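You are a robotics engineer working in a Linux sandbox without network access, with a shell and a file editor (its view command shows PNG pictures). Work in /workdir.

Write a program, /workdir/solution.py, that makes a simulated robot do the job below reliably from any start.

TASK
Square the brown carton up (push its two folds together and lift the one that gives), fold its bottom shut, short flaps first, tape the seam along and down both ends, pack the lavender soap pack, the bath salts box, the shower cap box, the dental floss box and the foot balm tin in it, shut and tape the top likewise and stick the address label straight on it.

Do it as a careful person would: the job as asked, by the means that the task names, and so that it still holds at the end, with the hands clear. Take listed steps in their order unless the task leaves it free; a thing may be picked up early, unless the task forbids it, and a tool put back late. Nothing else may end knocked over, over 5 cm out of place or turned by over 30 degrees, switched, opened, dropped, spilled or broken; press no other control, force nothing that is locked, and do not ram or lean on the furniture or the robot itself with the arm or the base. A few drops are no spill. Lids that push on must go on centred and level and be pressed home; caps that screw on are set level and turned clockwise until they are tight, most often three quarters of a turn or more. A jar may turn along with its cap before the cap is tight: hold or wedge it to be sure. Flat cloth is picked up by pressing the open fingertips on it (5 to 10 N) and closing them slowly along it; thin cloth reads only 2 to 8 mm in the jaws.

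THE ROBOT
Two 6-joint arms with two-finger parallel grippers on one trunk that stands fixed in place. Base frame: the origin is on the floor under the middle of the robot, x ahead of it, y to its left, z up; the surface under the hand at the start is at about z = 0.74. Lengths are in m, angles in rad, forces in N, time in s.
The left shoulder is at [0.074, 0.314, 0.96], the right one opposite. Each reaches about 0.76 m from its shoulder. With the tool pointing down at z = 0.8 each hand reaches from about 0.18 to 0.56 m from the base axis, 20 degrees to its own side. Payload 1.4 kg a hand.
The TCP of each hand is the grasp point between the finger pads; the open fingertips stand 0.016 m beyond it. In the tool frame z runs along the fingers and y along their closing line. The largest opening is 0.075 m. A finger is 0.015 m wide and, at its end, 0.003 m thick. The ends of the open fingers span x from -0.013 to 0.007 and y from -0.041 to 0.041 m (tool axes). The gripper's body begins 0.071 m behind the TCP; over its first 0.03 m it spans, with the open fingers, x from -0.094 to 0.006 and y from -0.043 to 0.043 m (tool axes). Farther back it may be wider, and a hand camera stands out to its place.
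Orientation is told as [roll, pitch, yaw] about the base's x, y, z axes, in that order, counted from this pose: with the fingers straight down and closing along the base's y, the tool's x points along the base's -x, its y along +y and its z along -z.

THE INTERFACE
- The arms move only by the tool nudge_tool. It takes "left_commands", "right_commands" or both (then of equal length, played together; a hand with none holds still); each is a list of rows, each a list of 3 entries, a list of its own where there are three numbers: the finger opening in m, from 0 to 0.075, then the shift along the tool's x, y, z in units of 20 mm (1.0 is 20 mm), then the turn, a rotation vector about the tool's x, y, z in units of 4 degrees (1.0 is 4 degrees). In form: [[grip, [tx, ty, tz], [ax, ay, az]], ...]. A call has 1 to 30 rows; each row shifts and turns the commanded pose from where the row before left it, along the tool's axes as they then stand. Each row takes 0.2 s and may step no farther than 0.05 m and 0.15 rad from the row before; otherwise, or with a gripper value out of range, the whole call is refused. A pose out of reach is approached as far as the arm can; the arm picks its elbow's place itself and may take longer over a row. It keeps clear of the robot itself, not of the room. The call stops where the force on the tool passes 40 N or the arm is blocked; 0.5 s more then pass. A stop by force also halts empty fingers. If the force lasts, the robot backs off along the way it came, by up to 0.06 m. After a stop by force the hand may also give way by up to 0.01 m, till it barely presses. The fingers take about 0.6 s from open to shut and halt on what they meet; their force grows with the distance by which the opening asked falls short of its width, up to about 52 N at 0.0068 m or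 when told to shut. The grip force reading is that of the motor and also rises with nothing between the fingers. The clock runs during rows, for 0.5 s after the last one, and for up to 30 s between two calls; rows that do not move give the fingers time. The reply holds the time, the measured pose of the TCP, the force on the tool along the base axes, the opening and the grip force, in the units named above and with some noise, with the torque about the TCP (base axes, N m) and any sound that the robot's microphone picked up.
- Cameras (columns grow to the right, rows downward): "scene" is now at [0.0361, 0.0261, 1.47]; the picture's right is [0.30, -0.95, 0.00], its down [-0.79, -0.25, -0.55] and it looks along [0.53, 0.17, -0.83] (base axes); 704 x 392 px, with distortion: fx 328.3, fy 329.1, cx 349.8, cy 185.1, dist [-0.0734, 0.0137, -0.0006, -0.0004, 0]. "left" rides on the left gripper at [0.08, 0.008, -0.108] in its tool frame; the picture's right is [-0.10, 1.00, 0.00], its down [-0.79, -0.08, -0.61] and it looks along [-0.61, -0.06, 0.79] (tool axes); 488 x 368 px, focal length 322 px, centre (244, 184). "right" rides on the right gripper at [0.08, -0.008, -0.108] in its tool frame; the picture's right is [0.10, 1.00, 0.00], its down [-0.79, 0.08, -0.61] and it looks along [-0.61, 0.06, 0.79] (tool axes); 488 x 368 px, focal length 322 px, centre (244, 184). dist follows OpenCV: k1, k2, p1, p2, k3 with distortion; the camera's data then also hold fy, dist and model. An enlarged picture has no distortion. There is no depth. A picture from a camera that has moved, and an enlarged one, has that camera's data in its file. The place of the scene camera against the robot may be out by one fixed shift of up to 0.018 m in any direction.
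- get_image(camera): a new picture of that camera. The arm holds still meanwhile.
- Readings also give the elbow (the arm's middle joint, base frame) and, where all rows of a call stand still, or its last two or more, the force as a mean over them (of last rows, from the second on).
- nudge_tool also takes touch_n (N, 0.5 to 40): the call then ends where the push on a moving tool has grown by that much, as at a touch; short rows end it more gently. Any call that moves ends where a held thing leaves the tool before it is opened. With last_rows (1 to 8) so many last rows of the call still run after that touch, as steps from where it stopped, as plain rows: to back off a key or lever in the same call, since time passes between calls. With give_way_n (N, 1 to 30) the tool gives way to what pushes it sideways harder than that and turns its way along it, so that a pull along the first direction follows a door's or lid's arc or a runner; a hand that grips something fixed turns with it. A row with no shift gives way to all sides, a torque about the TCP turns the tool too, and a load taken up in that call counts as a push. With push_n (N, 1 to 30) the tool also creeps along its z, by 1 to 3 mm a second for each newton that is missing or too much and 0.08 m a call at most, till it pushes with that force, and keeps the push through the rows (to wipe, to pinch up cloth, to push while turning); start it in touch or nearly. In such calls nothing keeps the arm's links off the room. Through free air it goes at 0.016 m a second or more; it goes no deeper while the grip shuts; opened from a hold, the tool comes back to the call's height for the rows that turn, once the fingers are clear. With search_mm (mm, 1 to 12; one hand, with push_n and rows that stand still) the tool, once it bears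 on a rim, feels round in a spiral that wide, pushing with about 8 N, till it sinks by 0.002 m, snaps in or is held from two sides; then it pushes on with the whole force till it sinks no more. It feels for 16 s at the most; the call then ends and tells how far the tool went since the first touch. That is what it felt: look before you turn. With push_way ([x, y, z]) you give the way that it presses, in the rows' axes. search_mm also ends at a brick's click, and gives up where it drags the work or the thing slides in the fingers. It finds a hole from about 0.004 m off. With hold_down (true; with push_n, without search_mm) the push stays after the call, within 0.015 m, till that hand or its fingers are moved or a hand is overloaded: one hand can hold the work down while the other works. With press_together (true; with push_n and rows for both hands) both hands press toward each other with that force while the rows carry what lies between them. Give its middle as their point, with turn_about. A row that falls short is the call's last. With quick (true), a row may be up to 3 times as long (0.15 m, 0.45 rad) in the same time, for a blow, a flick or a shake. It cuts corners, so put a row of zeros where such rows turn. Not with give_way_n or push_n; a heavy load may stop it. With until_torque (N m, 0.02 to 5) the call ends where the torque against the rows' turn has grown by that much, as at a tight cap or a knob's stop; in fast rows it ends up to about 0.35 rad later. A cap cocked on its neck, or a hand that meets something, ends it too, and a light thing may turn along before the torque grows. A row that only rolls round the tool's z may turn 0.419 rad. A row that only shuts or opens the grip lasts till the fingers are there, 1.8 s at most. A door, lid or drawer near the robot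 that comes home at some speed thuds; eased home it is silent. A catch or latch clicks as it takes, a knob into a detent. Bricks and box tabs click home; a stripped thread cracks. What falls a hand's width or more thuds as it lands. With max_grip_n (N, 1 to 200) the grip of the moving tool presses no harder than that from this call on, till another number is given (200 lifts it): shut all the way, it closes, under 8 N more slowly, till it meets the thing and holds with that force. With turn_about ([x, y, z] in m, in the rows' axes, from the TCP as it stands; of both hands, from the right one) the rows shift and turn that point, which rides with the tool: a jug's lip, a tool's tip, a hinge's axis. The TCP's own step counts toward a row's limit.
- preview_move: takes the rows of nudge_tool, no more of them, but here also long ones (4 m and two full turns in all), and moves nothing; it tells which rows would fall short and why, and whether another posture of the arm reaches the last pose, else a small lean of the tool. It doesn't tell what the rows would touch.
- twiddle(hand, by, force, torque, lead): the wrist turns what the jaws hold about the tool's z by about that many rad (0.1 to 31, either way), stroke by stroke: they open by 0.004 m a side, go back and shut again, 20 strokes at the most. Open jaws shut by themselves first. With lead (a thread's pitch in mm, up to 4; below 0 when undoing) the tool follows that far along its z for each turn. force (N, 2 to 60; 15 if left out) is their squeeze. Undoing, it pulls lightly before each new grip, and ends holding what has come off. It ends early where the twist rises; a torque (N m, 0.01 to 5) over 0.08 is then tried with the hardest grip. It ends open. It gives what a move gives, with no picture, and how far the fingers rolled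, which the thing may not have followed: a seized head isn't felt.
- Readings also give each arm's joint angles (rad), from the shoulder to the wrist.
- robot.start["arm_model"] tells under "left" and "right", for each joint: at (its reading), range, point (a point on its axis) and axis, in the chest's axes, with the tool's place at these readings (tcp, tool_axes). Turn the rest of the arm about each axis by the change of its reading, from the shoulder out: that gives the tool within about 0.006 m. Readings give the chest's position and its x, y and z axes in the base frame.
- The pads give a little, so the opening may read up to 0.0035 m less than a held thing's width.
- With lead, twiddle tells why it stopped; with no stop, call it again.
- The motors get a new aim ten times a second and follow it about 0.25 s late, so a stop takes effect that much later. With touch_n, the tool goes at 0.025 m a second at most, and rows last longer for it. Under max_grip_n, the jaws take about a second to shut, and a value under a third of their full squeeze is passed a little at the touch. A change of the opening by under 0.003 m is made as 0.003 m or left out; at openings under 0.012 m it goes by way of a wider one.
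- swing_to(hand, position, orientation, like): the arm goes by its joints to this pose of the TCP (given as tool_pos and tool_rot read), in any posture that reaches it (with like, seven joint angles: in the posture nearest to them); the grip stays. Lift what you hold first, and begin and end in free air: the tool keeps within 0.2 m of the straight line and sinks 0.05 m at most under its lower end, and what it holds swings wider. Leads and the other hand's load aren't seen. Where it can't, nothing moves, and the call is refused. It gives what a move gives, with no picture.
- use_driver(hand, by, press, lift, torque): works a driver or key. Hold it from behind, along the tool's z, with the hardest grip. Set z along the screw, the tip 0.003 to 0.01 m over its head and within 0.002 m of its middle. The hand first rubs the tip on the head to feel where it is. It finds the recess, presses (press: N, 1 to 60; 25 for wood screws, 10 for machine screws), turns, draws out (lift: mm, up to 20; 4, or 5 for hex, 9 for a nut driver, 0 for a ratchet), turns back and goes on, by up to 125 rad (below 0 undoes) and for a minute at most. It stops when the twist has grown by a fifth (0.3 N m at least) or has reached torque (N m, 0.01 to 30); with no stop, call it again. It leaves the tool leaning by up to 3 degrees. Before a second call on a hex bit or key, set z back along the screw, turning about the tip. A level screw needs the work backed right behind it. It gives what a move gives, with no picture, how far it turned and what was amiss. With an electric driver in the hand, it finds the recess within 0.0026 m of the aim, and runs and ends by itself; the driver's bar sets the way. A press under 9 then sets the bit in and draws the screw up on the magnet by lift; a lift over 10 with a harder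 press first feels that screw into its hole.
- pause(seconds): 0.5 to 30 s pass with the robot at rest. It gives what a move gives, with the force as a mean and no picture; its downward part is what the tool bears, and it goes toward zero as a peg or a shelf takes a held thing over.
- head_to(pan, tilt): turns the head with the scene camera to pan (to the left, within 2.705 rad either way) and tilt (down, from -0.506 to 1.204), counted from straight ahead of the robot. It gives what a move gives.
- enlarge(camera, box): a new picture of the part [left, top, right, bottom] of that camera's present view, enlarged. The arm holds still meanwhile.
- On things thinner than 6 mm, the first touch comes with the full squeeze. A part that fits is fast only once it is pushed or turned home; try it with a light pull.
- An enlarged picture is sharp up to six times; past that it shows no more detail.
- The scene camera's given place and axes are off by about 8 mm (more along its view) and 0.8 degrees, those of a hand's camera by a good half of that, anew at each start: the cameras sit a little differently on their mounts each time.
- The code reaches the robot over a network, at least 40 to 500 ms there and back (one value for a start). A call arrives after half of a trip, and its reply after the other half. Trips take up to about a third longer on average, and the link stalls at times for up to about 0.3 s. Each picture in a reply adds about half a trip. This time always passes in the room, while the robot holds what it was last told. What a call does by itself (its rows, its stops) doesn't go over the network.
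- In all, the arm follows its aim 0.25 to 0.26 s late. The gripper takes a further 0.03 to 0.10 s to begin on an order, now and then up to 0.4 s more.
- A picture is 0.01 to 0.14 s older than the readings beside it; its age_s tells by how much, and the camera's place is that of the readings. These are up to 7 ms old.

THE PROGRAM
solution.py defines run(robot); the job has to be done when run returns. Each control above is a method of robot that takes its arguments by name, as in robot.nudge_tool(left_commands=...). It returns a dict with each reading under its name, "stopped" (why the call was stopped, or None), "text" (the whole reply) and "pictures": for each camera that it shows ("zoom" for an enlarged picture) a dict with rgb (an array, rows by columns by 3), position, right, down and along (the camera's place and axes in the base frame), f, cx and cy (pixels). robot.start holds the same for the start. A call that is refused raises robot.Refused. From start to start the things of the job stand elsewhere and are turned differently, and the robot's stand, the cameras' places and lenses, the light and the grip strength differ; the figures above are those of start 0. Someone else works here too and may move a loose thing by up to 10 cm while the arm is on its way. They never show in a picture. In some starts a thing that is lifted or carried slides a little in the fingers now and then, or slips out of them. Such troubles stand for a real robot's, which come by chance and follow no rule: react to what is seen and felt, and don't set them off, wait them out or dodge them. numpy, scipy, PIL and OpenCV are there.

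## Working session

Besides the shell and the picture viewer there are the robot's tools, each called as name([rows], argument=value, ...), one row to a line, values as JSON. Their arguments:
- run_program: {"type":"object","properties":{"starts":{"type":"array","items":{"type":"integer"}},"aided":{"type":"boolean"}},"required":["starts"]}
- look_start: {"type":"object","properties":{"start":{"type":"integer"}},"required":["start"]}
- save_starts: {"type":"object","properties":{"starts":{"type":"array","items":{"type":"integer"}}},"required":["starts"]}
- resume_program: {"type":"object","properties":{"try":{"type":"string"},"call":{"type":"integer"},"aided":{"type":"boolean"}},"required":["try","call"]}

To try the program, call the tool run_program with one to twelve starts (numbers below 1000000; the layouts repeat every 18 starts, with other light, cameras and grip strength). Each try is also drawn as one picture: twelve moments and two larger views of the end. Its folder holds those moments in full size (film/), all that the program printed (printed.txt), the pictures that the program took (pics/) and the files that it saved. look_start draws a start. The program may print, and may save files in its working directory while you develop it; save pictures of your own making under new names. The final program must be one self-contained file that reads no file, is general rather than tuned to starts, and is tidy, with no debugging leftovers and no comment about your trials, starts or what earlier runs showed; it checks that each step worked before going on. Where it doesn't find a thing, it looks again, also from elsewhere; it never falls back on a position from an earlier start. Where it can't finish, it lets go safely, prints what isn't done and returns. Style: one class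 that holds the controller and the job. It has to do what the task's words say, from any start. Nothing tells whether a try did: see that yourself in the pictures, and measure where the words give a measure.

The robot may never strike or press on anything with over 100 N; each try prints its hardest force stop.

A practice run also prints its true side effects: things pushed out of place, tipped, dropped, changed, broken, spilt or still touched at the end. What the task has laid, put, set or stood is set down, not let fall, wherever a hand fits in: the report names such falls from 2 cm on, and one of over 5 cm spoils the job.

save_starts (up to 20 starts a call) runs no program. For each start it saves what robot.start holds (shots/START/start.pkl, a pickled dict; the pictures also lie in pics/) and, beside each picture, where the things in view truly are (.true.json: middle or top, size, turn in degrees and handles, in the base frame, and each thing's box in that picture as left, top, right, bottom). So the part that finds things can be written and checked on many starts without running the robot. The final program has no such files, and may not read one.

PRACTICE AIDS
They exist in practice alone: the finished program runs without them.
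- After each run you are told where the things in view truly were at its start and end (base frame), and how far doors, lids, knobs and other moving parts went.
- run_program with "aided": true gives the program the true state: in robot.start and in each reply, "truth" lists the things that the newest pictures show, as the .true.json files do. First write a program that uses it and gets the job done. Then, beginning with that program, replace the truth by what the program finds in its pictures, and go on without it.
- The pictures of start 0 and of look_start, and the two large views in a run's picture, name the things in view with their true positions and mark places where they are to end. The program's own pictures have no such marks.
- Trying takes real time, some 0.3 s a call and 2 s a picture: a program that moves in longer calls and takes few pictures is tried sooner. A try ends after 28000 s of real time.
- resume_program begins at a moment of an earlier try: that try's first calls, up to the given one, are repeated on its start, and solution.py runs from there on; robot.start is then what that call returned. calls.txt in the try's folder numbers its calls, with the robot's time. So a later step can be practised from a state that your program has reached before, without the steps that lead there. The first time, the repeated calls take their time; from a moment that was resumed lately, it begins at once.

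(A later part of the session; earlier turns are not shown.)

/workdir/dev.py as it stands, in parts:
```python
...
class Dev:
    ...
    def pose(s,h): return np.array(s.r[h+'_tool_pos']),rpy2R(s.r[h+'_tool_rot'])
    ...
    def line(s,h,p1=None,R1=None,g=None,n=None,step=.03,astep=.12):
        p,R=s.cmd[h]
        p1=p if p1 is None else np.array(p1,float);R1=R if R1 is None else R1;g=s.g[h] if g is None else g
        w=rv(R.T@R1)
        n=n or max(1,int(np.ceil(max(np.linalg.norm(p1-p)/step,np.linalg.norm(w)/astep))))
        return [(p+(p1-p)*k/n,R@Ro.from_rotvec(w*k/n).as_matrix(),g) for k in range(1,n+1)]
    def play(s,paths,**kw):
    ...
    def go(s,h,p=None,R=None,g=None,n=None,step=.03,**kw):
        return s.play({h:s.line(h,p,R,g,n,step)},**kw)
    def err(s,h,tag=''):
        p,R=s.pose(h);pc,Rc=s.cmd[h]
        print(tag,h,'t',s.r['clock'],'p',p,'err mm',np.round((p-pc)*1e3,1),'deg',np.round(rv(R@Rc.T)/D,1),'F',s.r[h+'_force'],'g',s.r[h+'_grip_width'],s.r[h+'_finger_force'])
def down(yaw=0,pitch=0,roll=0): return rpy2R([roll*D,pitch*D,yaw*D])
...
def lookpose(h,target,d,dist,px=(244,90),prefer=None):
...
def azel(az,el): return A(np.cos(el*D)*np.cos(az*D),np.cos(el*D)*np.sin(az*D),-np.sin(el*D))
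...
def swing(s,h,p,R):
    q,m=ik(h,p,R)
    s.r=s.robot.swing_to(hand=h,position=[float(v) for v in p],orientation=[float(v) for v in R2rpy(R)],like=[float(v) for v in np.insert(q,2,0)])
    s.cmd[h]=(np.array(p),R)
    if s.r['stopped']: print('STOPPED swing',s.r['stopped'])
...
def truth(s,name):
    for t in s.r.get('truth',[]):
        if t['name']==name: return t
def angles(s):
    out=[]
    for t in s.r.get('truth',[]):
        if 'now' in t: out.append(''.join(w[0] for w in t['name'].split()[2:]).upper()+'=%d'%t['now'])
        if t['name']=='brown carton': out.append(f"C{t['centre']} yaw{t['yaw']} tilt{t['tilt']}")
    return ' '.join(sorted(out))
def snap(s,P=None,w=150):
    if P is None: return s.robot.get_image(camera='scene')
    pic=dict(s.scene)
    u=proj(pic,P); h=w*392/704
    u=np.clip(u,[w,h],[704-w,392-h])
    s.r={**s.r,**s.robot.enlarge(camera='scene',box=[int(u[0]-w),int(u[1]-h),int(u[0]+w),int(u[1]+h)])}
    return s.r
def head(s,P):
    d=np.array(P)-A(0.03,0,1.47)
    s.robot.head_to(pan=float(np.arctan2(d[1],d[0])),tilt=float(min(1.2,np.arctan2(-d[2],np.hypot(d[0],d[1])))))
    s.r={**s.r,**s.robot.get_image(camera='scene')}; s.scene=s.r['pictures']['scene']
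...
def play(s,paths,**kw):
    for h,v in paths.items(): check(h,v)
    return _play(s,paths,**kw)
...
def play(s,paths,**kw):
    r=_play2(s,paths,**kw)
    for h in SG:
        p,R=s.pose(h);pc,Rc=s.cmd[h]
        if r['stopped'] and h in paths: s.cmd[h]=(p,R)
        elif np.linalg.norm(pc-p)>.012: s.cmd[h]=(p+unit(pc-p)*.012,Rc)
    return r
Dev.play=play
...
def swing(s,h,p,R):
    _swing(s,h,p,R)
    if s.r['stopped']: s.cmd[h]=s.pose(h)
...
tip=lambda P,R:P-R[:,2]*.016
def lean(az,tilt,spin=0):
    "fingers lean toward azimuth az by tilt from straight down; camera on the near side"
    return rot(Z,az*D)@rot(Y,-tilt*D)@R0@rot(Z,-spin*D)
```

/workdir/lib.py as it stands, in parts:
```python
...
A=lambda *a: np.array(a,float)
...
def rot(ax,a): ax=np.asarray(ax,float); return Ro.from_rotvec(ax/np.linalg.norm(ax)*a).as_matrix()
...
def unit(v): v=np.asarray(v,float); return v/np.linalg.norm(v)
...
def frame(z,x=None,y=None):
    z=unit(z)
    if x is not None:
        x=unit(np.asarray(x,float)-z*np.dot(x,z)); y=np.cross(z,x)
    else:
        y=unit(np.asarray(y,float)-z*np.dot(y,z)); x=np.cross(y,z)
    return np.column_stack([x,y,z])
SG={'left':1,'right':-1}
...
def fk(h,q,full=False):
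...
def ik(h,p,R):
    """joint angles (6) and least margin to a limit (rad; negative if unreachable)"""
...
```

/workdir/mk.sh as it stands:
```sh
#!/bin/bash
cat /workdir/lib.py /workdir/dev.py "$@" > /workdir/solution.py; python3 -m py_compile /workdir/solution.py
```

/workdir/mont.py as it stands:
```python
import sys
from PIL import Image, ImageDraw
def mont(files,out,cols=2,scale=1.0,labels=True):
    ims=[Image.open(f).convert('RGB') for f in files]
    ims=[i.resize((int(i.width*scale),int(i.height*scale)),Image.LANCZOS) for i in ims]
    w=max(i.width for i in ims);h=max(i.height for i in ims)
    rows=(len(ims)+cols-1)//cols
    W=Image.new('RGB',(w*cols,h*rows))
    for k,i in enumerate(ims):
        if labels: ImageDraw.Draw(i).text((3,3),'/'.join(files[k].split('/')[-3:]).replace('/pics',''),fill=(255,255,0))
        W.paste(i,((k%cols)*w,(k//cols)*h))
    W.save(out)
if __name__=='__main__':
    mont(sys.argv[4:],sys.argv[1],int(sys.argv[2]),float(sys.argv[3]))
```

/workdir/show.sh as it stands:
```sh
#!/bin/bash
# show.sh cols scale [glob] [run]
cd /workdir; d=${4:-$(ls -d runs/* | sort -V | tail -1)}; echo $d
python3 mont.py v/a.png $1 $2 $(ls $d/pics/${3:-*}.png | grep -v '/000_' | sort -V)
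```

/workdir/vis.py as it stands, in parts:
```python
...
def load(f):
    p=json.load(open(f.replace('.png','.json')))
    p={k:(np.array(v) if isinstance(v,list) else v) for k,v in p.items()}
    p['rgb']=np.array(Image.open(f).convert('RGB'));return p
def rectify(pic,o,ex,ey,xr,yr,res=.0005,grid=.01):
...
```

View /workdir/v/b.png

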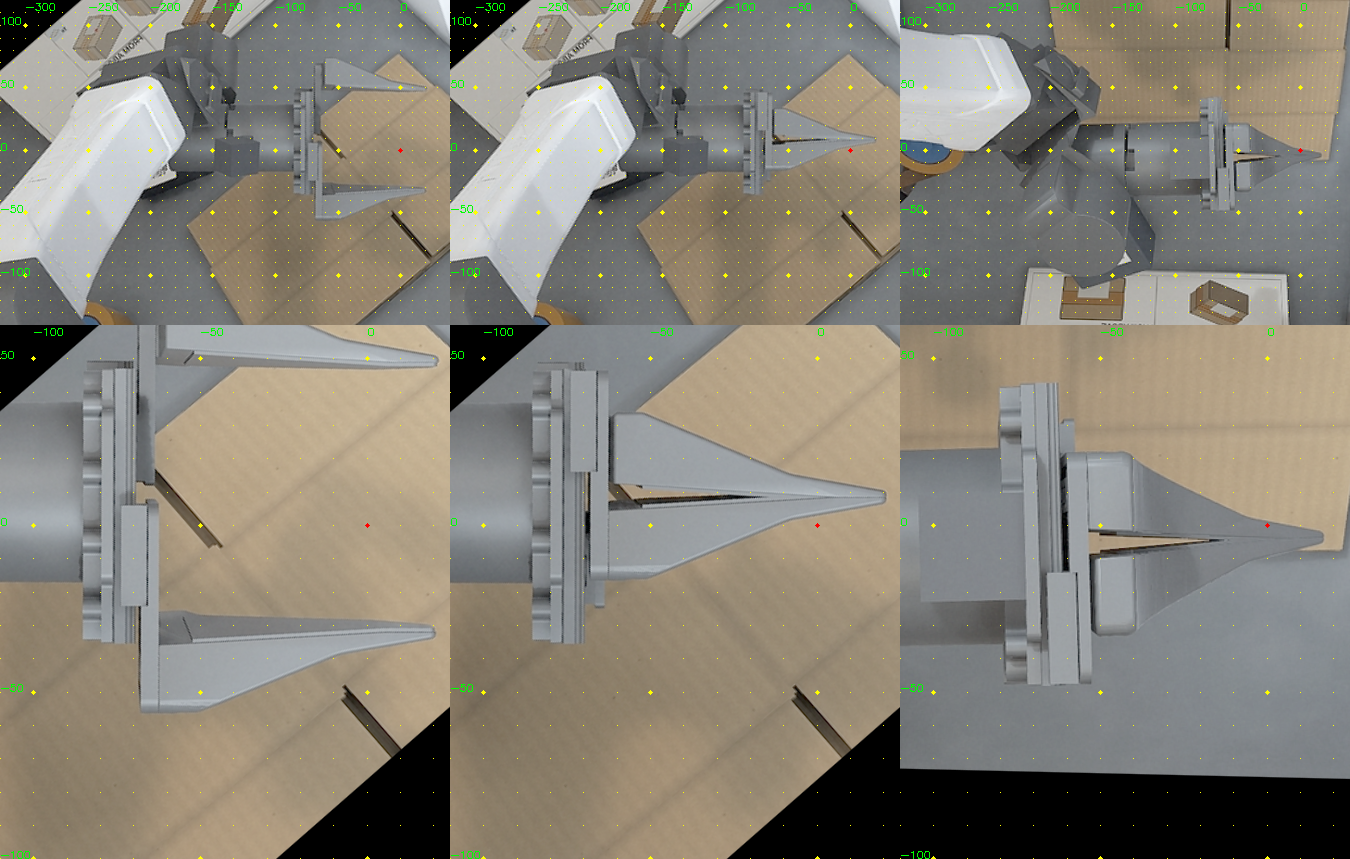

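```bash
cd /workdir; cat > e.py <<'E'
def run(robot):
    s=Dev(robot);h='right'
    P=A(.33,-.02,1.05)
    s.head(P)
    c=s.scene['position'];d=unit(P-c)
    out=[];s.g={'left':0,'right':0}
    best=None
    for a in np.arange(0,360,10)*D:
        z=rot(d,a)@unit(np.cross(d,Z)); R=frame(z,y=-d); p=P+z*.08
        m=ik(h,p,R)[1]
        if best is None or m>best[0]: best=(m,p,R)
    m,p,R=best
    s.swing(h,p,R);s.play({'left':s.line('left',n=4),'right':s.line('right',n=4)})
    s.snap(P,190);out.append(('y',s.r['pictures']['zoom'],s.pose(h)))
    s.snap(p-R[:,2]*.03-R[:,0]*.03,85);out.append(('y',s.r['pictures']['zoom'],s.pose(h)))
    pickle.dump(out,open('hand.pkl','wb'))
    C=A(.426,.039,.74);a=-92*D;u=A(np.cos(a),np.sin(a),0);v=np.cross(Z,u)
    s.head(C+u*.03+Z*.05)
    RL=lean(-50,40,50);RR=lean(75,45,-75)
    s.swing('left',tip(C-u*.135+Z*.08,RL),RL)
    s.swing('right',tip(C+u*.285+Z*.08,RR),RR)
    s.play({'left':s.line('left',tip(C-u*.125+Z*.0,RL),step=.01),'right':s.line('right',tip(C+u*.275-Z*.003,RR),step=.01)})
    s.err('left');s.err('right')
    zl=s.pose('left')[0][2]-s.cmd['left'][0][2];zr=s.pose('right')[0][2]-s.cmd['right'][0][2]-.003
    s.play({'left':s.line('left',tip(C-u*.103+Z*zl,RL),step=.005),'right':s.line('right',tip(C+u*.245+Z*zr,RR),step=.005)})
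    s.err('left');s.err('right');s.snap(C+u*.05+Z*.05,200);print(s.angles())
    robot.get_image(camera='right');robot.get_image(camera='left')
    th=0
    for t1 in (10,25,50,90):
        path=[]
        for t in np.arange(th+2.5,t1+.1,2.5):
            r=np.interp(t,[0,10,25,90],[.135,.13,.13,.12])
            path.append((tip(C+u*(.11+r*np.cos(t*D))+Z*(zr+r*np.sin(t*D)),RR),RR,0))
        th=t1
        s.play({'right':path})
        s.err('left');s.err('right');s.snap(C+u*.05+Z*.05,200);print(t1,s.angles())
    s.go('right',s.cmd['right'][0]+u*.12,step=.01)
    s.snap(C+u*.05+Z*.05,200);print(s.angles())
    robot.pause(seconds=5);s.snap(C+u*.05+Z*.05,200);print(s.angles())
E
./mk.sh e.py
```

```text
(no output)
```

run_program(starts=[7], aided=true)

```text
start 7: the program ran to its end; ended at 32 s after 27 calls; force stops 0; side effects: pc carton right is still touched; pc carton left is still touched; picture: runs/010_start7/film.png
truly, at the start (base frame, m): brown carton middle [0.426, 0.039, 0.742], turned -92.0 degrees; lavender soap pack middle [0.353, 0.226, 0.754], turned 92.0 degrees; brown carton inside top [0.381, 0.041, 0.818], turned -92.0 degrees; bath salts box middle [0.33, 0.336, 0.759], turned 92.0 degrees; shower cap box middle [0.433, 0.288, 0.751], turned -112.0 degrees; dental floss box middle [0.385, 0.445, 0.75], turned 28.0 degrees; foot balm tin middle [0.248, 0.269, 0.752], turned 164.0 degrees; address label middle [0.635, -0.202, 0.815], turned -69.0 degrees; blue tape gun middle [0.433, -0.408, 0.769], turned -7.0 degrees; brown carton left bottom flap middle [0.342, 0.078, 0.748], turned to 0.0 degrees (shut 90.0, open 0.0); brown carton right bottom flap middle [0.333, -0.142, 0.744], turned to -0.0 degrees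 (shut 90.0, open 0.0); brown carton left wall middle [0.427, 0.074, 0.748], turned to 2.0 degrees (shut 90.0, open 0.0); brown carton front bottom flap middle [0.337, 0.043, 0.742], turned to 0.0 degrees (shut 90.0, open 0.0); brown carton right wall middle [0.418, -0.146, 0.744], turned to 2.0 degrees (shut 90.0, open 0.0); brown carton back bottom flap middle [0.331, -0.107, 0.751], turned to 0.0 degrees (shut 90.0, open 0.0); brown carton back wall middle [0.419, -0.111, 0.751], turned to 178.0 degrees (shut 90.0, open 0.0)
truly, at the end (base frame, m): brown carton middle [0.429, 0.081, 0.782], turned -96.0 degrees; lavender soap pack middle [0.354, 0.231, 0.754], turned 89.0 degrees; brown carton inside top [0.388, 0.113, 0.853], turned -96.0 degrees; bath salts box middle [0.33, 0.336, 0.759], turned 92.0 degrees; shower cap box middle [0.433, 0.288, 0.751], turned -112.0 degrees; dental floss box middle [0.385, 0.445, 0.75], turned 28.0 degrees; foot balm tin middle [0.248, 0.269, 0.752], turned 164.0 degrees; address label middle [0.635, -0.202, 0.815], turned -69.0 degrees; brown carton left wall middle [0.433, 0.115, 0.775], turned to 2.1 degrees (shut 90.0, open 0.0); brown carton right wall middle [0.411, -0.09, 0.852], turned to 2.1 degrees (shut 90.0, open 0.0); brown carton left bottom flap middle [0.349, 0.125, 0.775], turned to 0.0 degrees (shut 90.0, open 0.0); brown carton right top flap middle [0.495, -0.099, 0.852], turned to -0.0 degrees (shut 90.0, open 0.0); brown carton left top flap middle [0.518, 0.106, 0.775], turned to 0.0 degrees (shut 90.0, open 0.0); brown carton back wall middle [0.415, -0.055, 0.845], turned to 177.9 degrees (shut 90.0, open 0.0); brown carton right bottom flap middle [0.326, -0.08, 0.852], turned to -0.0 degrees (shut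 90.0, open 0.0); brown carton front bottom flap middle [0.341, 0.09, 0.782], turned to 0.2 degrees (shut 90.0, open 0.0)
truly, parts that move: brown carton left bottom flap turns from 90 (shut) to 0 (open) degrees: 0 at the start, 0 to 0 on the way, 0 at the end; brown carton right bottom flap turns from 90 (shut) to 0 (open) degrees: -0 at the start, -0 to -0 on the way, -0 at the end; brown carton left wall turns from 90 (shut) to 0 (open) degrees: 2 at the start, 2 to 2.1 on the way, 2.1 at the end; brown carton front bottom flap turns from 90 (shut) to 0 (open) degrees: 0 at the start, 0 to 0.2 on the way, 0.2 at the end; brown carton right wall turns from 90 (shut) to 0 (open) degrees: 2 at the start, 2 to 2.1 on the way, 2.1 at the end; brown carton back bottom flap turns from 90 (shut) to 0 (open) degrees: 0 at the start, 0 to 0 on the way, 0 at the end; brown carton back wall turns from 90 (shut) to 0 (open) degrees: 178 at the start, 177.9 to 178 on the way, 177.9 at the end; brown carton left top flap turns from 90 (shut) to 0 (open) degrees: 0 at the start, 0 to 0 on the way, 0 at the end
 left t 11.2 p [0.4279 0.1732 0.7582] err mm [4.1 1.4 5.9] deg [ 0.1 -0.7 -0. ] F [-0.1, 0.6, 2.8] g 0.0 39.1
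 right t 11.2 p [ 0.4164 -0.2484  0.7545] err mm [ 2.9 -1.6  6.2] deg [ 0.2 -0.9  0. ] F [0.8, -1.0, 1.7] g 0.0 37.5
 left t 13.2 p [0.4235 0.1565 0.759 ] err mm [0.5 6.7 0.8] deg [-0.1  0.3  0.3] F [0.6, 4.0, 3.6] g 0.0 39.6
 right t 13.2 p [ 0.4169 -0.2272  0.7537] err mm [  2.4 -10.4  -0.8] deg [-0.6  0.2 -1.2] F [2.0, -5.7, 1.5] g 0.0 37.4
BTF=0 BW=178 C[0.426, 0.041, 0.742] yaw-92.0 tilt0 FBF=0 LBF=0 LTF=0 LW=2 RBF=0 RW=2
 left t 14.8 p [0.4234 0.1565 0.7591] err mm [0.4 6.7 0.9] deg [-0.1  0.3  0.3] F [0.2, 4.0, 2.6] g 0.0 39.2
 right t 14.8 p [ 0.4202 -0.226   0.7668] err mm [ 3.3 -9.7 -6.2] deg [-2.9 -1.  -1.2] F [2.2, -5.0, -1.8] g 0.0 36.9
10 BTF=0 BW=178 C[0.427, 0.041, 0.746] yaw-92.0 tilt2 FBF=0 LBF=0 LTF=0 LW=2 RBF=0 RW=2
 left t 16.7 p [0.4235 0.1565 0.7591] err mm [0.5 6.7 0.9] deg [-0.1  0.3  0.3] F [0.2, 4.5, 2.8] g 0.0 39.1
 right t 16.7 p [ 0.4227 -0.2211  0.7983] err mm [  3.6 -10.2  -5.3] deg [-5.4 -1.5 -2.5] F [2.1, -8.3, -1.1] g 0.0 37.3
25 BTF=0 BW=178 C[0.427, 0.042, 0.755] yaw-91.0 tilt7 FBF=0 LBF=0 LTF=0 LW=2 RBF=0 RW=2
 left t 19.4 p [0.4239 0.1573 0.7588] err mm [0.9 7.5 0.6] deg [0.2 0.3 0.5] F [-0.3, 5.6, 4.8] g 0.0 38.6
 right t 19.4 p [ 0.4367 -0.2076  0.8401] err mm [  4.8 -10.7  -2.6] deg [-12.2  -4.4  -6.4] F [1.6, -16.8, 0.2] g 0.0 37.1
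50 BTF=0 BW=178 C[0.432, 0.045, 0.767] yaw-89.0 tilt13 FBF=0 LBF=0 LTF=0 LW=2 RBF=0 RW=2
 left t 23.3 p [0.4341 0.1857 0.7593] err mm [ 3.5 11.5  0.4] deg [ 5.3 -0.6  5.5] F [-3.2, 12.1, 8.2] g 0.0 38.5
 right t 23.3 p [ 0.4801 -0.1499  0.8881] err mm [ 7.9 -8.8  1.8] deg [-21.1 -14.1 -17.8] F [-2.0, -28.7, 9.1] g 0.0 36.7
90 BBF=0 BW=177 C[0.454, 0.081, 0.78] yaw-83.0 tilt21 FBF=0 LBF=0 LTF=0 LW=2 RBF=0 RW=2
BW=177 C[0.429, 0.081, 0.782] yaw-96.0 tilt21 FBF=0 LBF=0 LTF=0 LW=2 RBF=0 RTF=0 RW=2
BW=177 C[0.429, 0.081, 0.782] yaw-96.0 tilt21 FBF=0 LBF=0 LTF=0 LW=2 RBF=0 RTF=0 RW=2
```

```bash
cd /workdir; python3 - <<'E'
exec(open('/workdir/vis.py').read())
out=pickle.load(open(glob.glob('runs/010*/**/hand.pkl',recursive=True)[0],'rb'))
a=[]
for k,(n,pic,(p,R)) in enumerate(out):
    pic['rgb']=(255*(pic['rgb']/255.)**.6).astype(np.uint8)
    a.append(rectify(pic,p,R[:,2],R[:,0],(-.30,.04),(-.13,.13),.0007) if k==0 else rectify(pic,p,R[:,2],R[:,0],(-.11,.025),(-.10,.03),.00035))
h=min(x.shape[0] for x in a)
Image.fromarray(np.hstack([x[:h] for x in a])).save('v/b.png')
E
python3 mont.py v/a.png 3 0.65 $(ls runs/010*/pics/*.png | tail -9); head -c 500 runs/010*/printed.txt
```

```text
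 left t 11.2 p [0.4279 0.1732 0.7582] err mm [4.1 1.4 5.9] deg [ 0.1 -0.7 -0. ] F [-0.1, 0.6, 2.8] g 0.0 39.1
 right t 11.2 p [ 0.4164 -0.2484  0.7545] err mm [ 2.9 -1.6  6.2] deg [ 0.2 -0.9  0. ] F [0.8, -1.0, 1.7] g 0.0 37.5
 left t 13.2 p [0.4235 0.1565 0.759 ] err mm [0.5 6.7 0.8] deg [-0.1  0.3  0.3] F [0.6, 4.0, 3.6] g 0.0 39.6
 right t 13.2 p [ 0.4169 -0.2272  0.7537] err mm [  2.4 -10.4  -0.8] deg [-0.6  0.2 -1.2] F [2.0, -5.7, 1.5] g 0.0 37.4
BTF=0 BW=178 C[0.426, 0.041, 0.742] yaw-92.0
```

View /workdir/v/b.png

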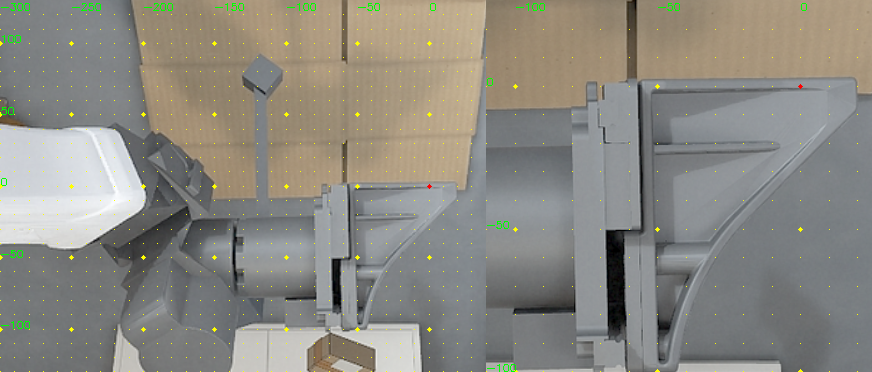

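View /workdir/v/a.png

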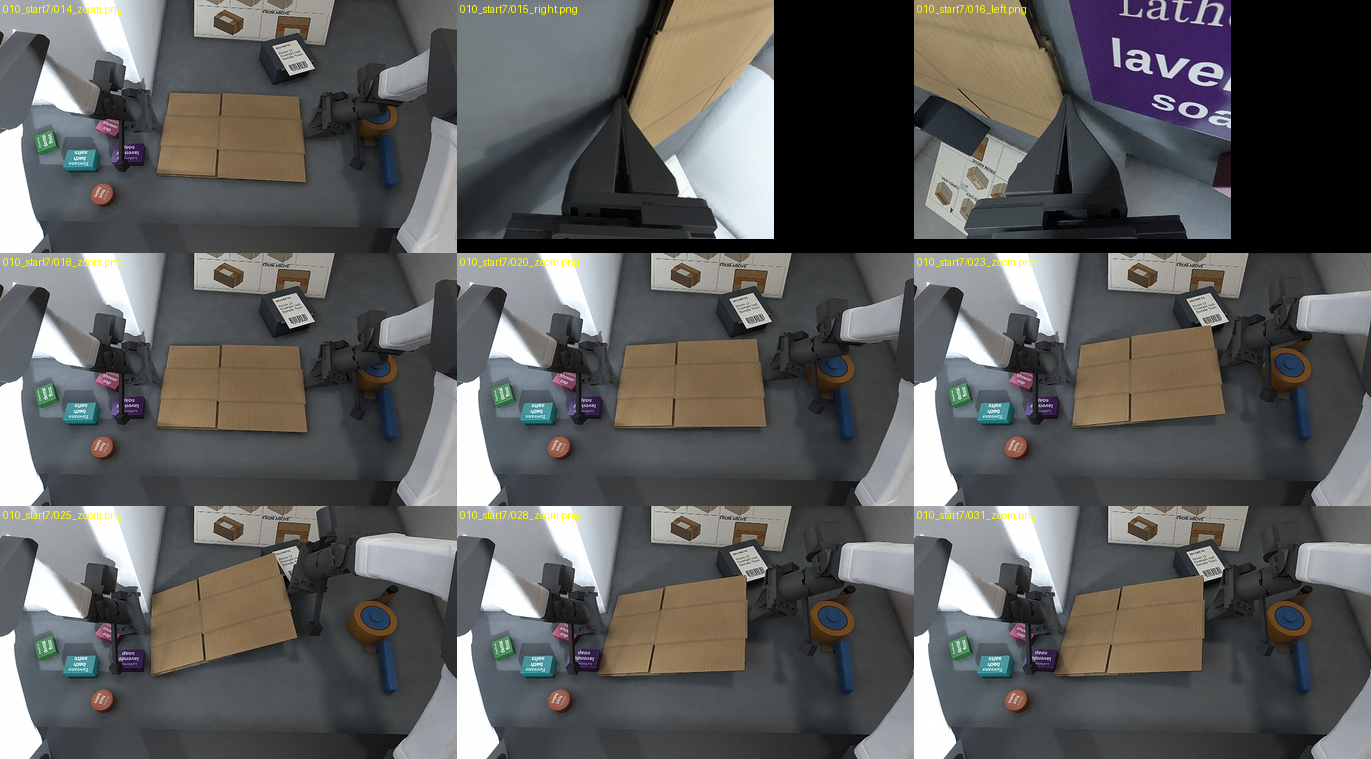

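```bash
cd /workdir; cat > e.py <<'E'
def run(robot):
    s=Dev(robot);h='right'
    C=A(.426,.039,.74);a=-92*D;u=A(np.cos(a),np.sin(a),0);v=np.cross(Z,u)
    s.head(C+u*.03+Z*.05)
    s.g={'left':0.075,'right':0.075}
    def look(h,P,d,dist,w=45):
        m,p,R=lookpose(h,P,d,dist,px=(244,70));print(m,p)
        s.swing(h,p,R)
        robot.enlarge(camera=h,box=[244-w,70-int(w*.75),244+w,70+int(w*.75)])
    look('right',C+u*.26-v*.05+Z*.005,azel(25,35),.26,60)
    look('right',C+u*.07-v*.125+Z*.005,azel(50,35),.25,90)
    s.swing('right',A(.35,-.3,.9),down())
    look('left',C-u*.11-v*.05+Z*.005,azel(-25,35),.26,60)
    s.g={'left':0,'right':0}
    RL=lean(-92,0,180-92+92)
    RL=frame(-Z,x=u);RR=frame(-Z,x=-u)
    print(ik('left',C-u*.12+Z*.016,RL),ik('right',C+u*.27+Z*.016,RR))
    RL=frame(-Z,x=-v);RR=frame(-Z,x=-v)
    RL=rot(v,-8*D)@RL;RR=rot(v,8*D)@RR
    s.swing('left',tip(C-u*.125+Z*.1,RL),RL)
    s.swing('right',tip(C+u*.275+Z*.1,RR),RR)
    s.play({'left':s.line('left',tip(C-u*.125-Z*.003,RL),step=.01),'right':s.line('right',tip(C+u*.275-Z*.003,RR),step=.01)})
    s.err('left');s.err('right')
    zl=s.pose('left')[0][2]-s.cmd['left'][0][2]-.002;zr=s.pose('right')[0][2]-s.cmd['right'][0][2]-.002
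    s.play({'left':s.line('left',tip(C-u*.105+Z*zl,RL),step=.005),'right':s.line('right',tip(C+u*.255+Z*zr,RR),step=.005)})
    s.err('left');s.err('right')
    for k in range(4):
        pa={}
        for h,sg in (('left',1),('right',-1)):
            p,R=s.cmd[h];w=p-R@A(.044,0,.1663);Q=rot(v,-sg*5*D)
            pa[h]=s.line(h,w+Q@(p-w)+sg*u*.006,Q@R,n=6)
        s.play(pa);s.err('left');s.err('right');s.snap(C+u*.05+Z*.05,200);print(s.angles(),s.truth('brown carton back wall')['now'])
        if s.r['stopped']:break
E
./mk.sh e.py
```

```text
(no output)
```

run_program(starts=[7], aided=true)

```text
start 7: the program ran to its end; ended at 22 s after 21 calls; force stops 0; side effects: none; picture: runs/011_start7/film.png
truly, at the start (base frame, m): brown carton middle [0.426, 0.039, 0.742], turned -92.0 degrees; lavender soap pack middle [0.353, 0.226, 0.754], turned 92.0 degrees; brown carton inside top [0.381, 0.041, 0.818], turned -92.0 degrees; bath salts box middle [0.33, 0.336, 0.759], turned 92.0 degrees; shower cap box middle [0.433, 0.288, 0.751], turned -112.0 degrees; dental floss box middle [0.385, 0.445, 0.75], turned 28.0 degrees; foot balm tin middle [0.248, 0.269, 0.752], turned 164.0 degrees; address label middle [0.635, -0.202, 0.815], turned -69.0 degrees; blue tape gun middle [0.433, -0.408, 0.769], turned -7.0 degrees; brown carton left bottom flap middle [0.342, 0.078, 0.748], turned to 0.0 degrees (shut 90.0, open 0.0); brown carton right bottom flap middle [0.333, -0.142, 0.744], turned to -0.0 degrees (shut 90.0, open 0.0); brown carton left wall middle [0.427, 0.074, 0.748], turned to 2.0 degrees (shut 90.0, open 0.0); brown carton front bottom flap middle [0.337, 0.043, 0.742], turned to 0.0 degrees (shut 90.0, open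 0.0); brown carton right wall middle [0.418, -0.146, 0.744], turned to 2.0 degrees (shut 90.0, open 0.0); brown carton back bottom flap middle [0.331, -0.107, 0.751], turned to 0.0 degrees (shut 90.0, open 0.0); brown carton back wall middle [0.419, -0.111, 0.751], turned to 178.0 degrees (shut 90.0, open 0.0)
truly, at the end (base frame, m): brown carton middle [0.425, 0.084, 0.742], turned -90.0 degrees; lavender soap pack middle [0.351, 0.231, 0.754], turned 93.0 degrees; brown carton inside top [0.381, 0.084, 0.818], turned -90.0 degrees; bath salts box middle [0.33, 0.336, 0.759], turned 92.0 degrees; shower cap box middle [0.433, 0.288, 0.751], turned -112.0 degrees; dental floss box middle [0.385, 0.445, 0.75], turned 28.0 degrees; foot balm tin middle [0.248, 0.269, 0.752], turned 164.0 degrees; address label middle [0.635, -0.202, 0.815], turned -69.0 degrees; brown carton left wall middle [0.426, 0.119, 0.748], turned to 2.0 degrees (shut 90.0, open 0.0); brown carton right wall middle [0.424, -0.101, 0.744], turned to 2.0 degrees (shut 90.0, open 0.0); brown carton back wall middle [0.424, -0.066, 0.751], turned to 178.0 degrees (shut 90.0, open 0.0); brown carton front top flap middle [0.514, 0.083, 0.742], turned to 0.0 degrees (shut 90.0, open 0.0); brown carton left top flap middle [0.511, 0.119, 0.748], turned to 0.0 degrees (shut 90.0, open 0.0); brown carton front bottom flap middle [0.337, 0.085, 0.742], turned to 0.0 degrees (shut 90.0, open 0.0); brown carton right bottom flap middle [0.339, -0.1, 0.744], turned to -0.0 degrees (shut 90.0, open 0.0); brown carton left bottom flap middle [0.341, 0.12, 0.748], turned to 0.0 degrees (shut 90.0, open 0.0)
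truly, parts that move: brown carton left bottom flap turns from 90 (shut) to 0 (open) degrees: 0 at the start, 0 to 0 on the way, 0 at the end; brown carton right bottom flap turns from 90 (shut) to 0 (open) degrees: -0 at the start, -0 to -0 on the way, -0 at the end; brown carton left wall turns from 90 (shut) to 0 (open) degrees: 2 at the start, 2 to 2 on the way, 2 at the end; brown carton front bottom flap turns from 90 (shut) to 0 (open) degrees: 0 at the start, 0 to 0 on the way, 0 at the end; brown carton right wall turns from 90 (shut) to 0 (open) degrees: 2 at the start, 2 to 2 on the way, 2 at the end; brown carton back bottom flap turns from 90 (shut) to 0 (open) degrees: 0 at the start, 0 to 0 on the way, 0 at the end; brown carton back wall turns from 90 (shut) to 0 (open) degrees: 178 at the start, 178 to 178 on the way, 178 at the end; brown carton back top flap turns from 90 (shut) to 0 (open) degrees: 0 at the start, 0 to 0 on the way, 0 at the end
0.42395463338972705 [ 0.2932 -0.2981  0.8327]
0.43360201745470084 [ 0.253  -0.0872  0.8502]
0.3862711945712709 [0.304  0.1864 0.8561]
(array([0.2555, 0.7111, 1.8062, 0.6243, 1.5708, 1.7914]), np.float64(0.2676041030801741)) (array([0.0708, 0.6319, 1.9553, 0.5544, 1.5708, 1.6765]), np.float64(0.3824627500394211))
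 left t 12.9 p [0.4335 0.1513 0.7688] err mm [ 1.7 -8.1  8.7] deg [-1.3 -1.7 -1.2] F [-3.0, -1.0, 4.2] g 0.0 36.6
 right t 12.9 p [ 0.4194 -0.2399  0.7582] err mm [ 3.1 -1.8  5.4] deg [-0.5 -0.8 -0. ] F [0.4, 0.1, 0.7] g 0.0 37.2
 left t 14.5 p [0.4294 0.1494 0.7628] err mm [-0.3  3.2  0.3] deg [-0.9 -0.8 -0.5] F [-3.0, 0.2, 0.3] g 0.0 36.9
 right t 14.5 p [ 0.416  -0.2218  0.759 ] err mm [-1.  -3.7 -0.2] deg [-0.5 -0.4  0.1] F [-4.1, -1.9, 0.1] g 0.0 37.3
 left t 16.2 p [0.4288 0.1458 0.7631] err mm [-0.1 11.9 -1.3] deg [ 3.4 -0.7 -0.2] F [1.3, 2.2, 3.2] g 0.0 36.5
 right t 16.2 p [ 0.4167 -0.2197  0.7598] err mm [ -0.6 -11.9  -1.1] deg [-5.2 -0.2  0.1] F [-0.8, -5.2, 0.5] g 0.0 37.1
BTF=0 BW=178 C[0.426, 0.04, 0.742] yaw-92.0 tilt0 FBF=0 LBF=0 LTF=0 LW=2 RBF=0 RW=2 178.0
 left t 18.1 p [0.4281 0.1167 0.7667] err mm [-0.1  2.8 -1.5] deg [ 0.6 -0.3 -0.1] F [-2.4, 1.1, 1.2] g 0.0 36.2
 right t 18.1 p [ 0.4169 -0.1839  0.766 ] err mm [-1.1  3.9  1.2] deg [-1.2  0.2 -0. ] F [-4.9, -1.4, 1.1] g 0.0 37.0
BW=178 C[0.425, 0.079, 0.742] yaw-91.0 tilt0 FBF=0 FTF=0 LBF=0 LTF=0 LW=2 RBF=0 RW=2 178.0
 left t 20.1 p [0.4296 0.0963 0.7712] err mm [ 2.   2.  -2.1] deg [ 0.7 -0.9 -0.2] F [0.5, -0.6, 0.9] g 0.0 36.3
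 right t 20.1 p [ 0.4196 -0.1618  0.7717] err mm [1.  6.4 1.8] deg [-0.6 -0.2 -0. ] F [3.3, 0.0, -0.1] g 0.0 37.4
BW=178 C[0.425, 0.084, 0.742] yaw-90.0 tilt0 FBF=0 FTF=0 LBF=0 LTF=0 LW=2 RBF=0 RW=2 178.0
 left t 22.0 p [0.4284 0.0771 0.7764] err mm [ 1.5  1.9 -3.2] deg [ 0.9 -0.4  0.2] F [-1.5, 1.1, 0.2] g 0.0 37.1
 right t 22.0 p [ 0.4204 -0.1437  0.7769] err mm [1.1 5.4 0.8] deg [-0.8 -0.1  0.1] F [-1.7, -0.8, 0.9] g 0.0 37.1
BW=178 C[0.425, 0.084, 0.742] yaw-90.0 tilt0 FBF=0 FTF=0 LBF=0 LTF=0 LW=2 RBF=0 RW=2 178.0
```

```bash
cd /workdir; ./show.sh 3 0.9 '*zoom'
```

```text
runs/011_start7
```

View /workdir/v/a.png

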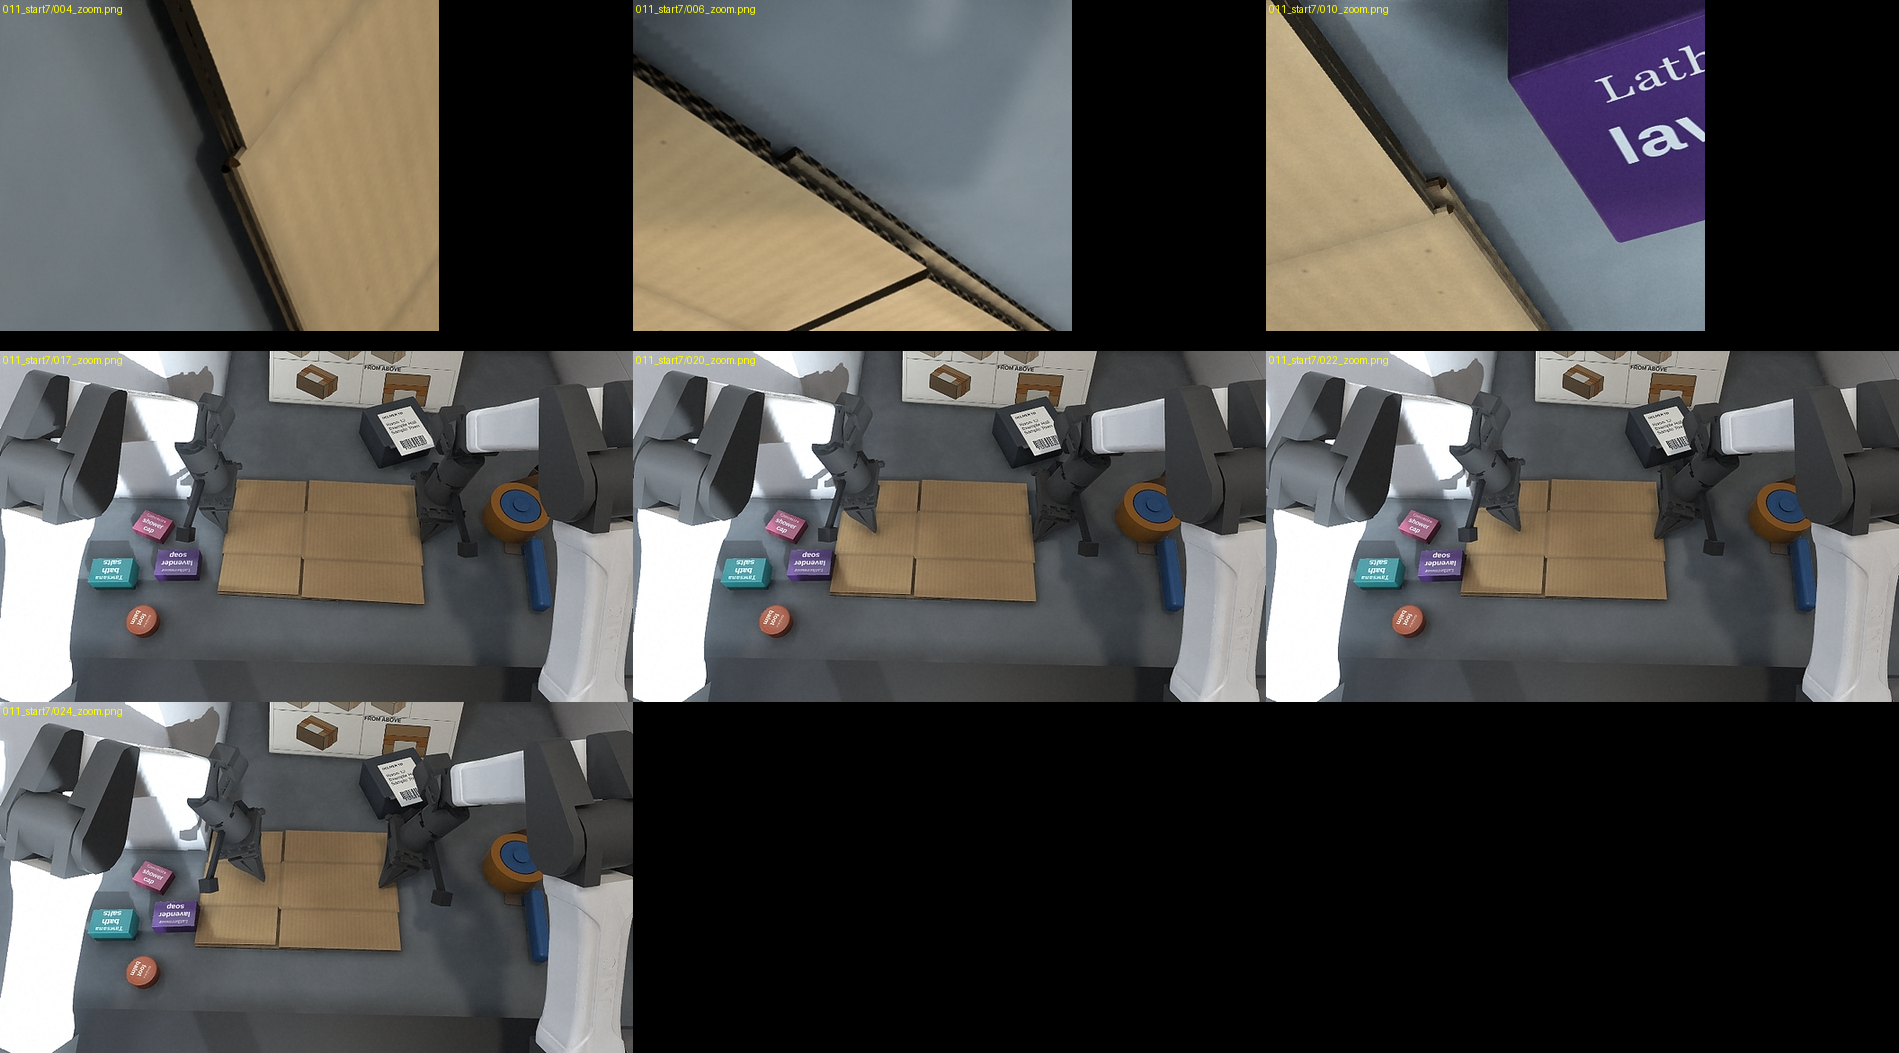

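```bash
cd /workdir; python3 - <<'E'
import re
s=open('dev.py').read()
s=s.replace("        elif np.linalg.norm(pc-p)>.012: s.cmd[h]=(p+unit(pc-p)*.012,Rc)\n","")
s=s.replace("        if r['stopped'] and h in paths: s.cmd[h]=(p,R)\n    return r","        if r['stopped'] and h in paths: s.cmd[h]=(p,R)\n    LOG.append(({k:v for k,v in r.items() if k not in('pictures','text')},dict(s.cmd)));pickle.dump(LOG,open('log.pkl','wb'))\n    return r")
s+='''
LOG=[]
KP=A(80,80,80,10,10,10)
def jac(h,q,P=None):
    p,R,pts,axs=fk(h,q,True);P=p if P is None else P
    return np.array([np.r_[np.cross(a,P-o),a] for o,a in zip(pts,axs)]).T
def loaded(h,p,R,F,P=None):
    "command that makes the hand at (p,R) push with F at P"
    q=ik(h,p,R)[0]
    return fk(h,q+jac(h,q,P)[:3].T@np.array(F,float)/KP)
'''
open('dev.py','w').write(s)
E
cat > e.py <<'E'
def run(robot):
    s=Dev(robot);h='right'
    C=A(.426,.039,.74);a=-92*D;u=A(np.cos(a),np.sin(a),0);v=np.cross(Z,u)
    s.head(C+u*.03+Z*.05)
    s.g={'left':0,'right':0}
    s.swing(h,A(.30,-.28,.80),down())
    s.go(h,A(.30,-.28,.76));s.err(h)
    s.go(h,A(.30,-.28,.73),step=.005);s.err(h,'-25')
    s.go(h,n=1);s.err(h,'zero')
    s.go(h,A(.30,-.28,.80));s.err(h,'up')
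    RL=frame(-Z,x=-v);RR=frame(-Z,x=-v)
    RL=rot(v,-8*D)@RL;RR=rot(v,8*D)@RR
    s.swing('left',tip(C-u*.135+Z*.06,RL),RL)
    s.swing('right',tip(C+u*.285+Z*.06,RR),RR)
    s.play({'left':s.line('left',tip(C-u*.135-Z*.003,RL),step=.01),'right':s.line('right',tip(C+u*.285-Z*.003,RR),step=.01)})
    s.err('left');s.err('right')
    zl=s.pose('left')[0][2]-s.cmd['left'][0][2]-.003;zr=s.pose('right')[0][2]-s.cmd['right'][0][2]-.003
    s.play({'left':s.line('left',tip(C-u*.107+Z*zl,RL),step=.005),'right':s.line('right',tip(C+u*.257+Z*zr,RR),step=.005)})
    s.err('left');s.err('right')
    base={h:s.pose(h) for h in SG}
    for F in (10,18,26,34):
        pa={}
        for h,sg in (('left',1),('right',-1)):
            p,R=base[h]
            pa[h]=s.line(h,*loaded(h,p,R,sg*u*F-Z*1.5,p+R[:,2]*.012),n=6)
        s.play(pa);s.err('left');s.err('right');s.snap(C+u*.05+Z*.05,200);print(s.angles(),s.truth('brown carton back wall')['now'])
        if s.r['stopped']:break
    for dz in (.005,.01,.02):
        p,R=s.cmd['right'];s.go('right',p+Z*dz-u*.002,n=4);s.err('left');s.err('right');s.snap(C+u*.05+Z*.05,200);print(s.angles(),s.truth('brown carton back wall')['now'])
E
./mk.sh e.py
```

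```text
(no output)
```

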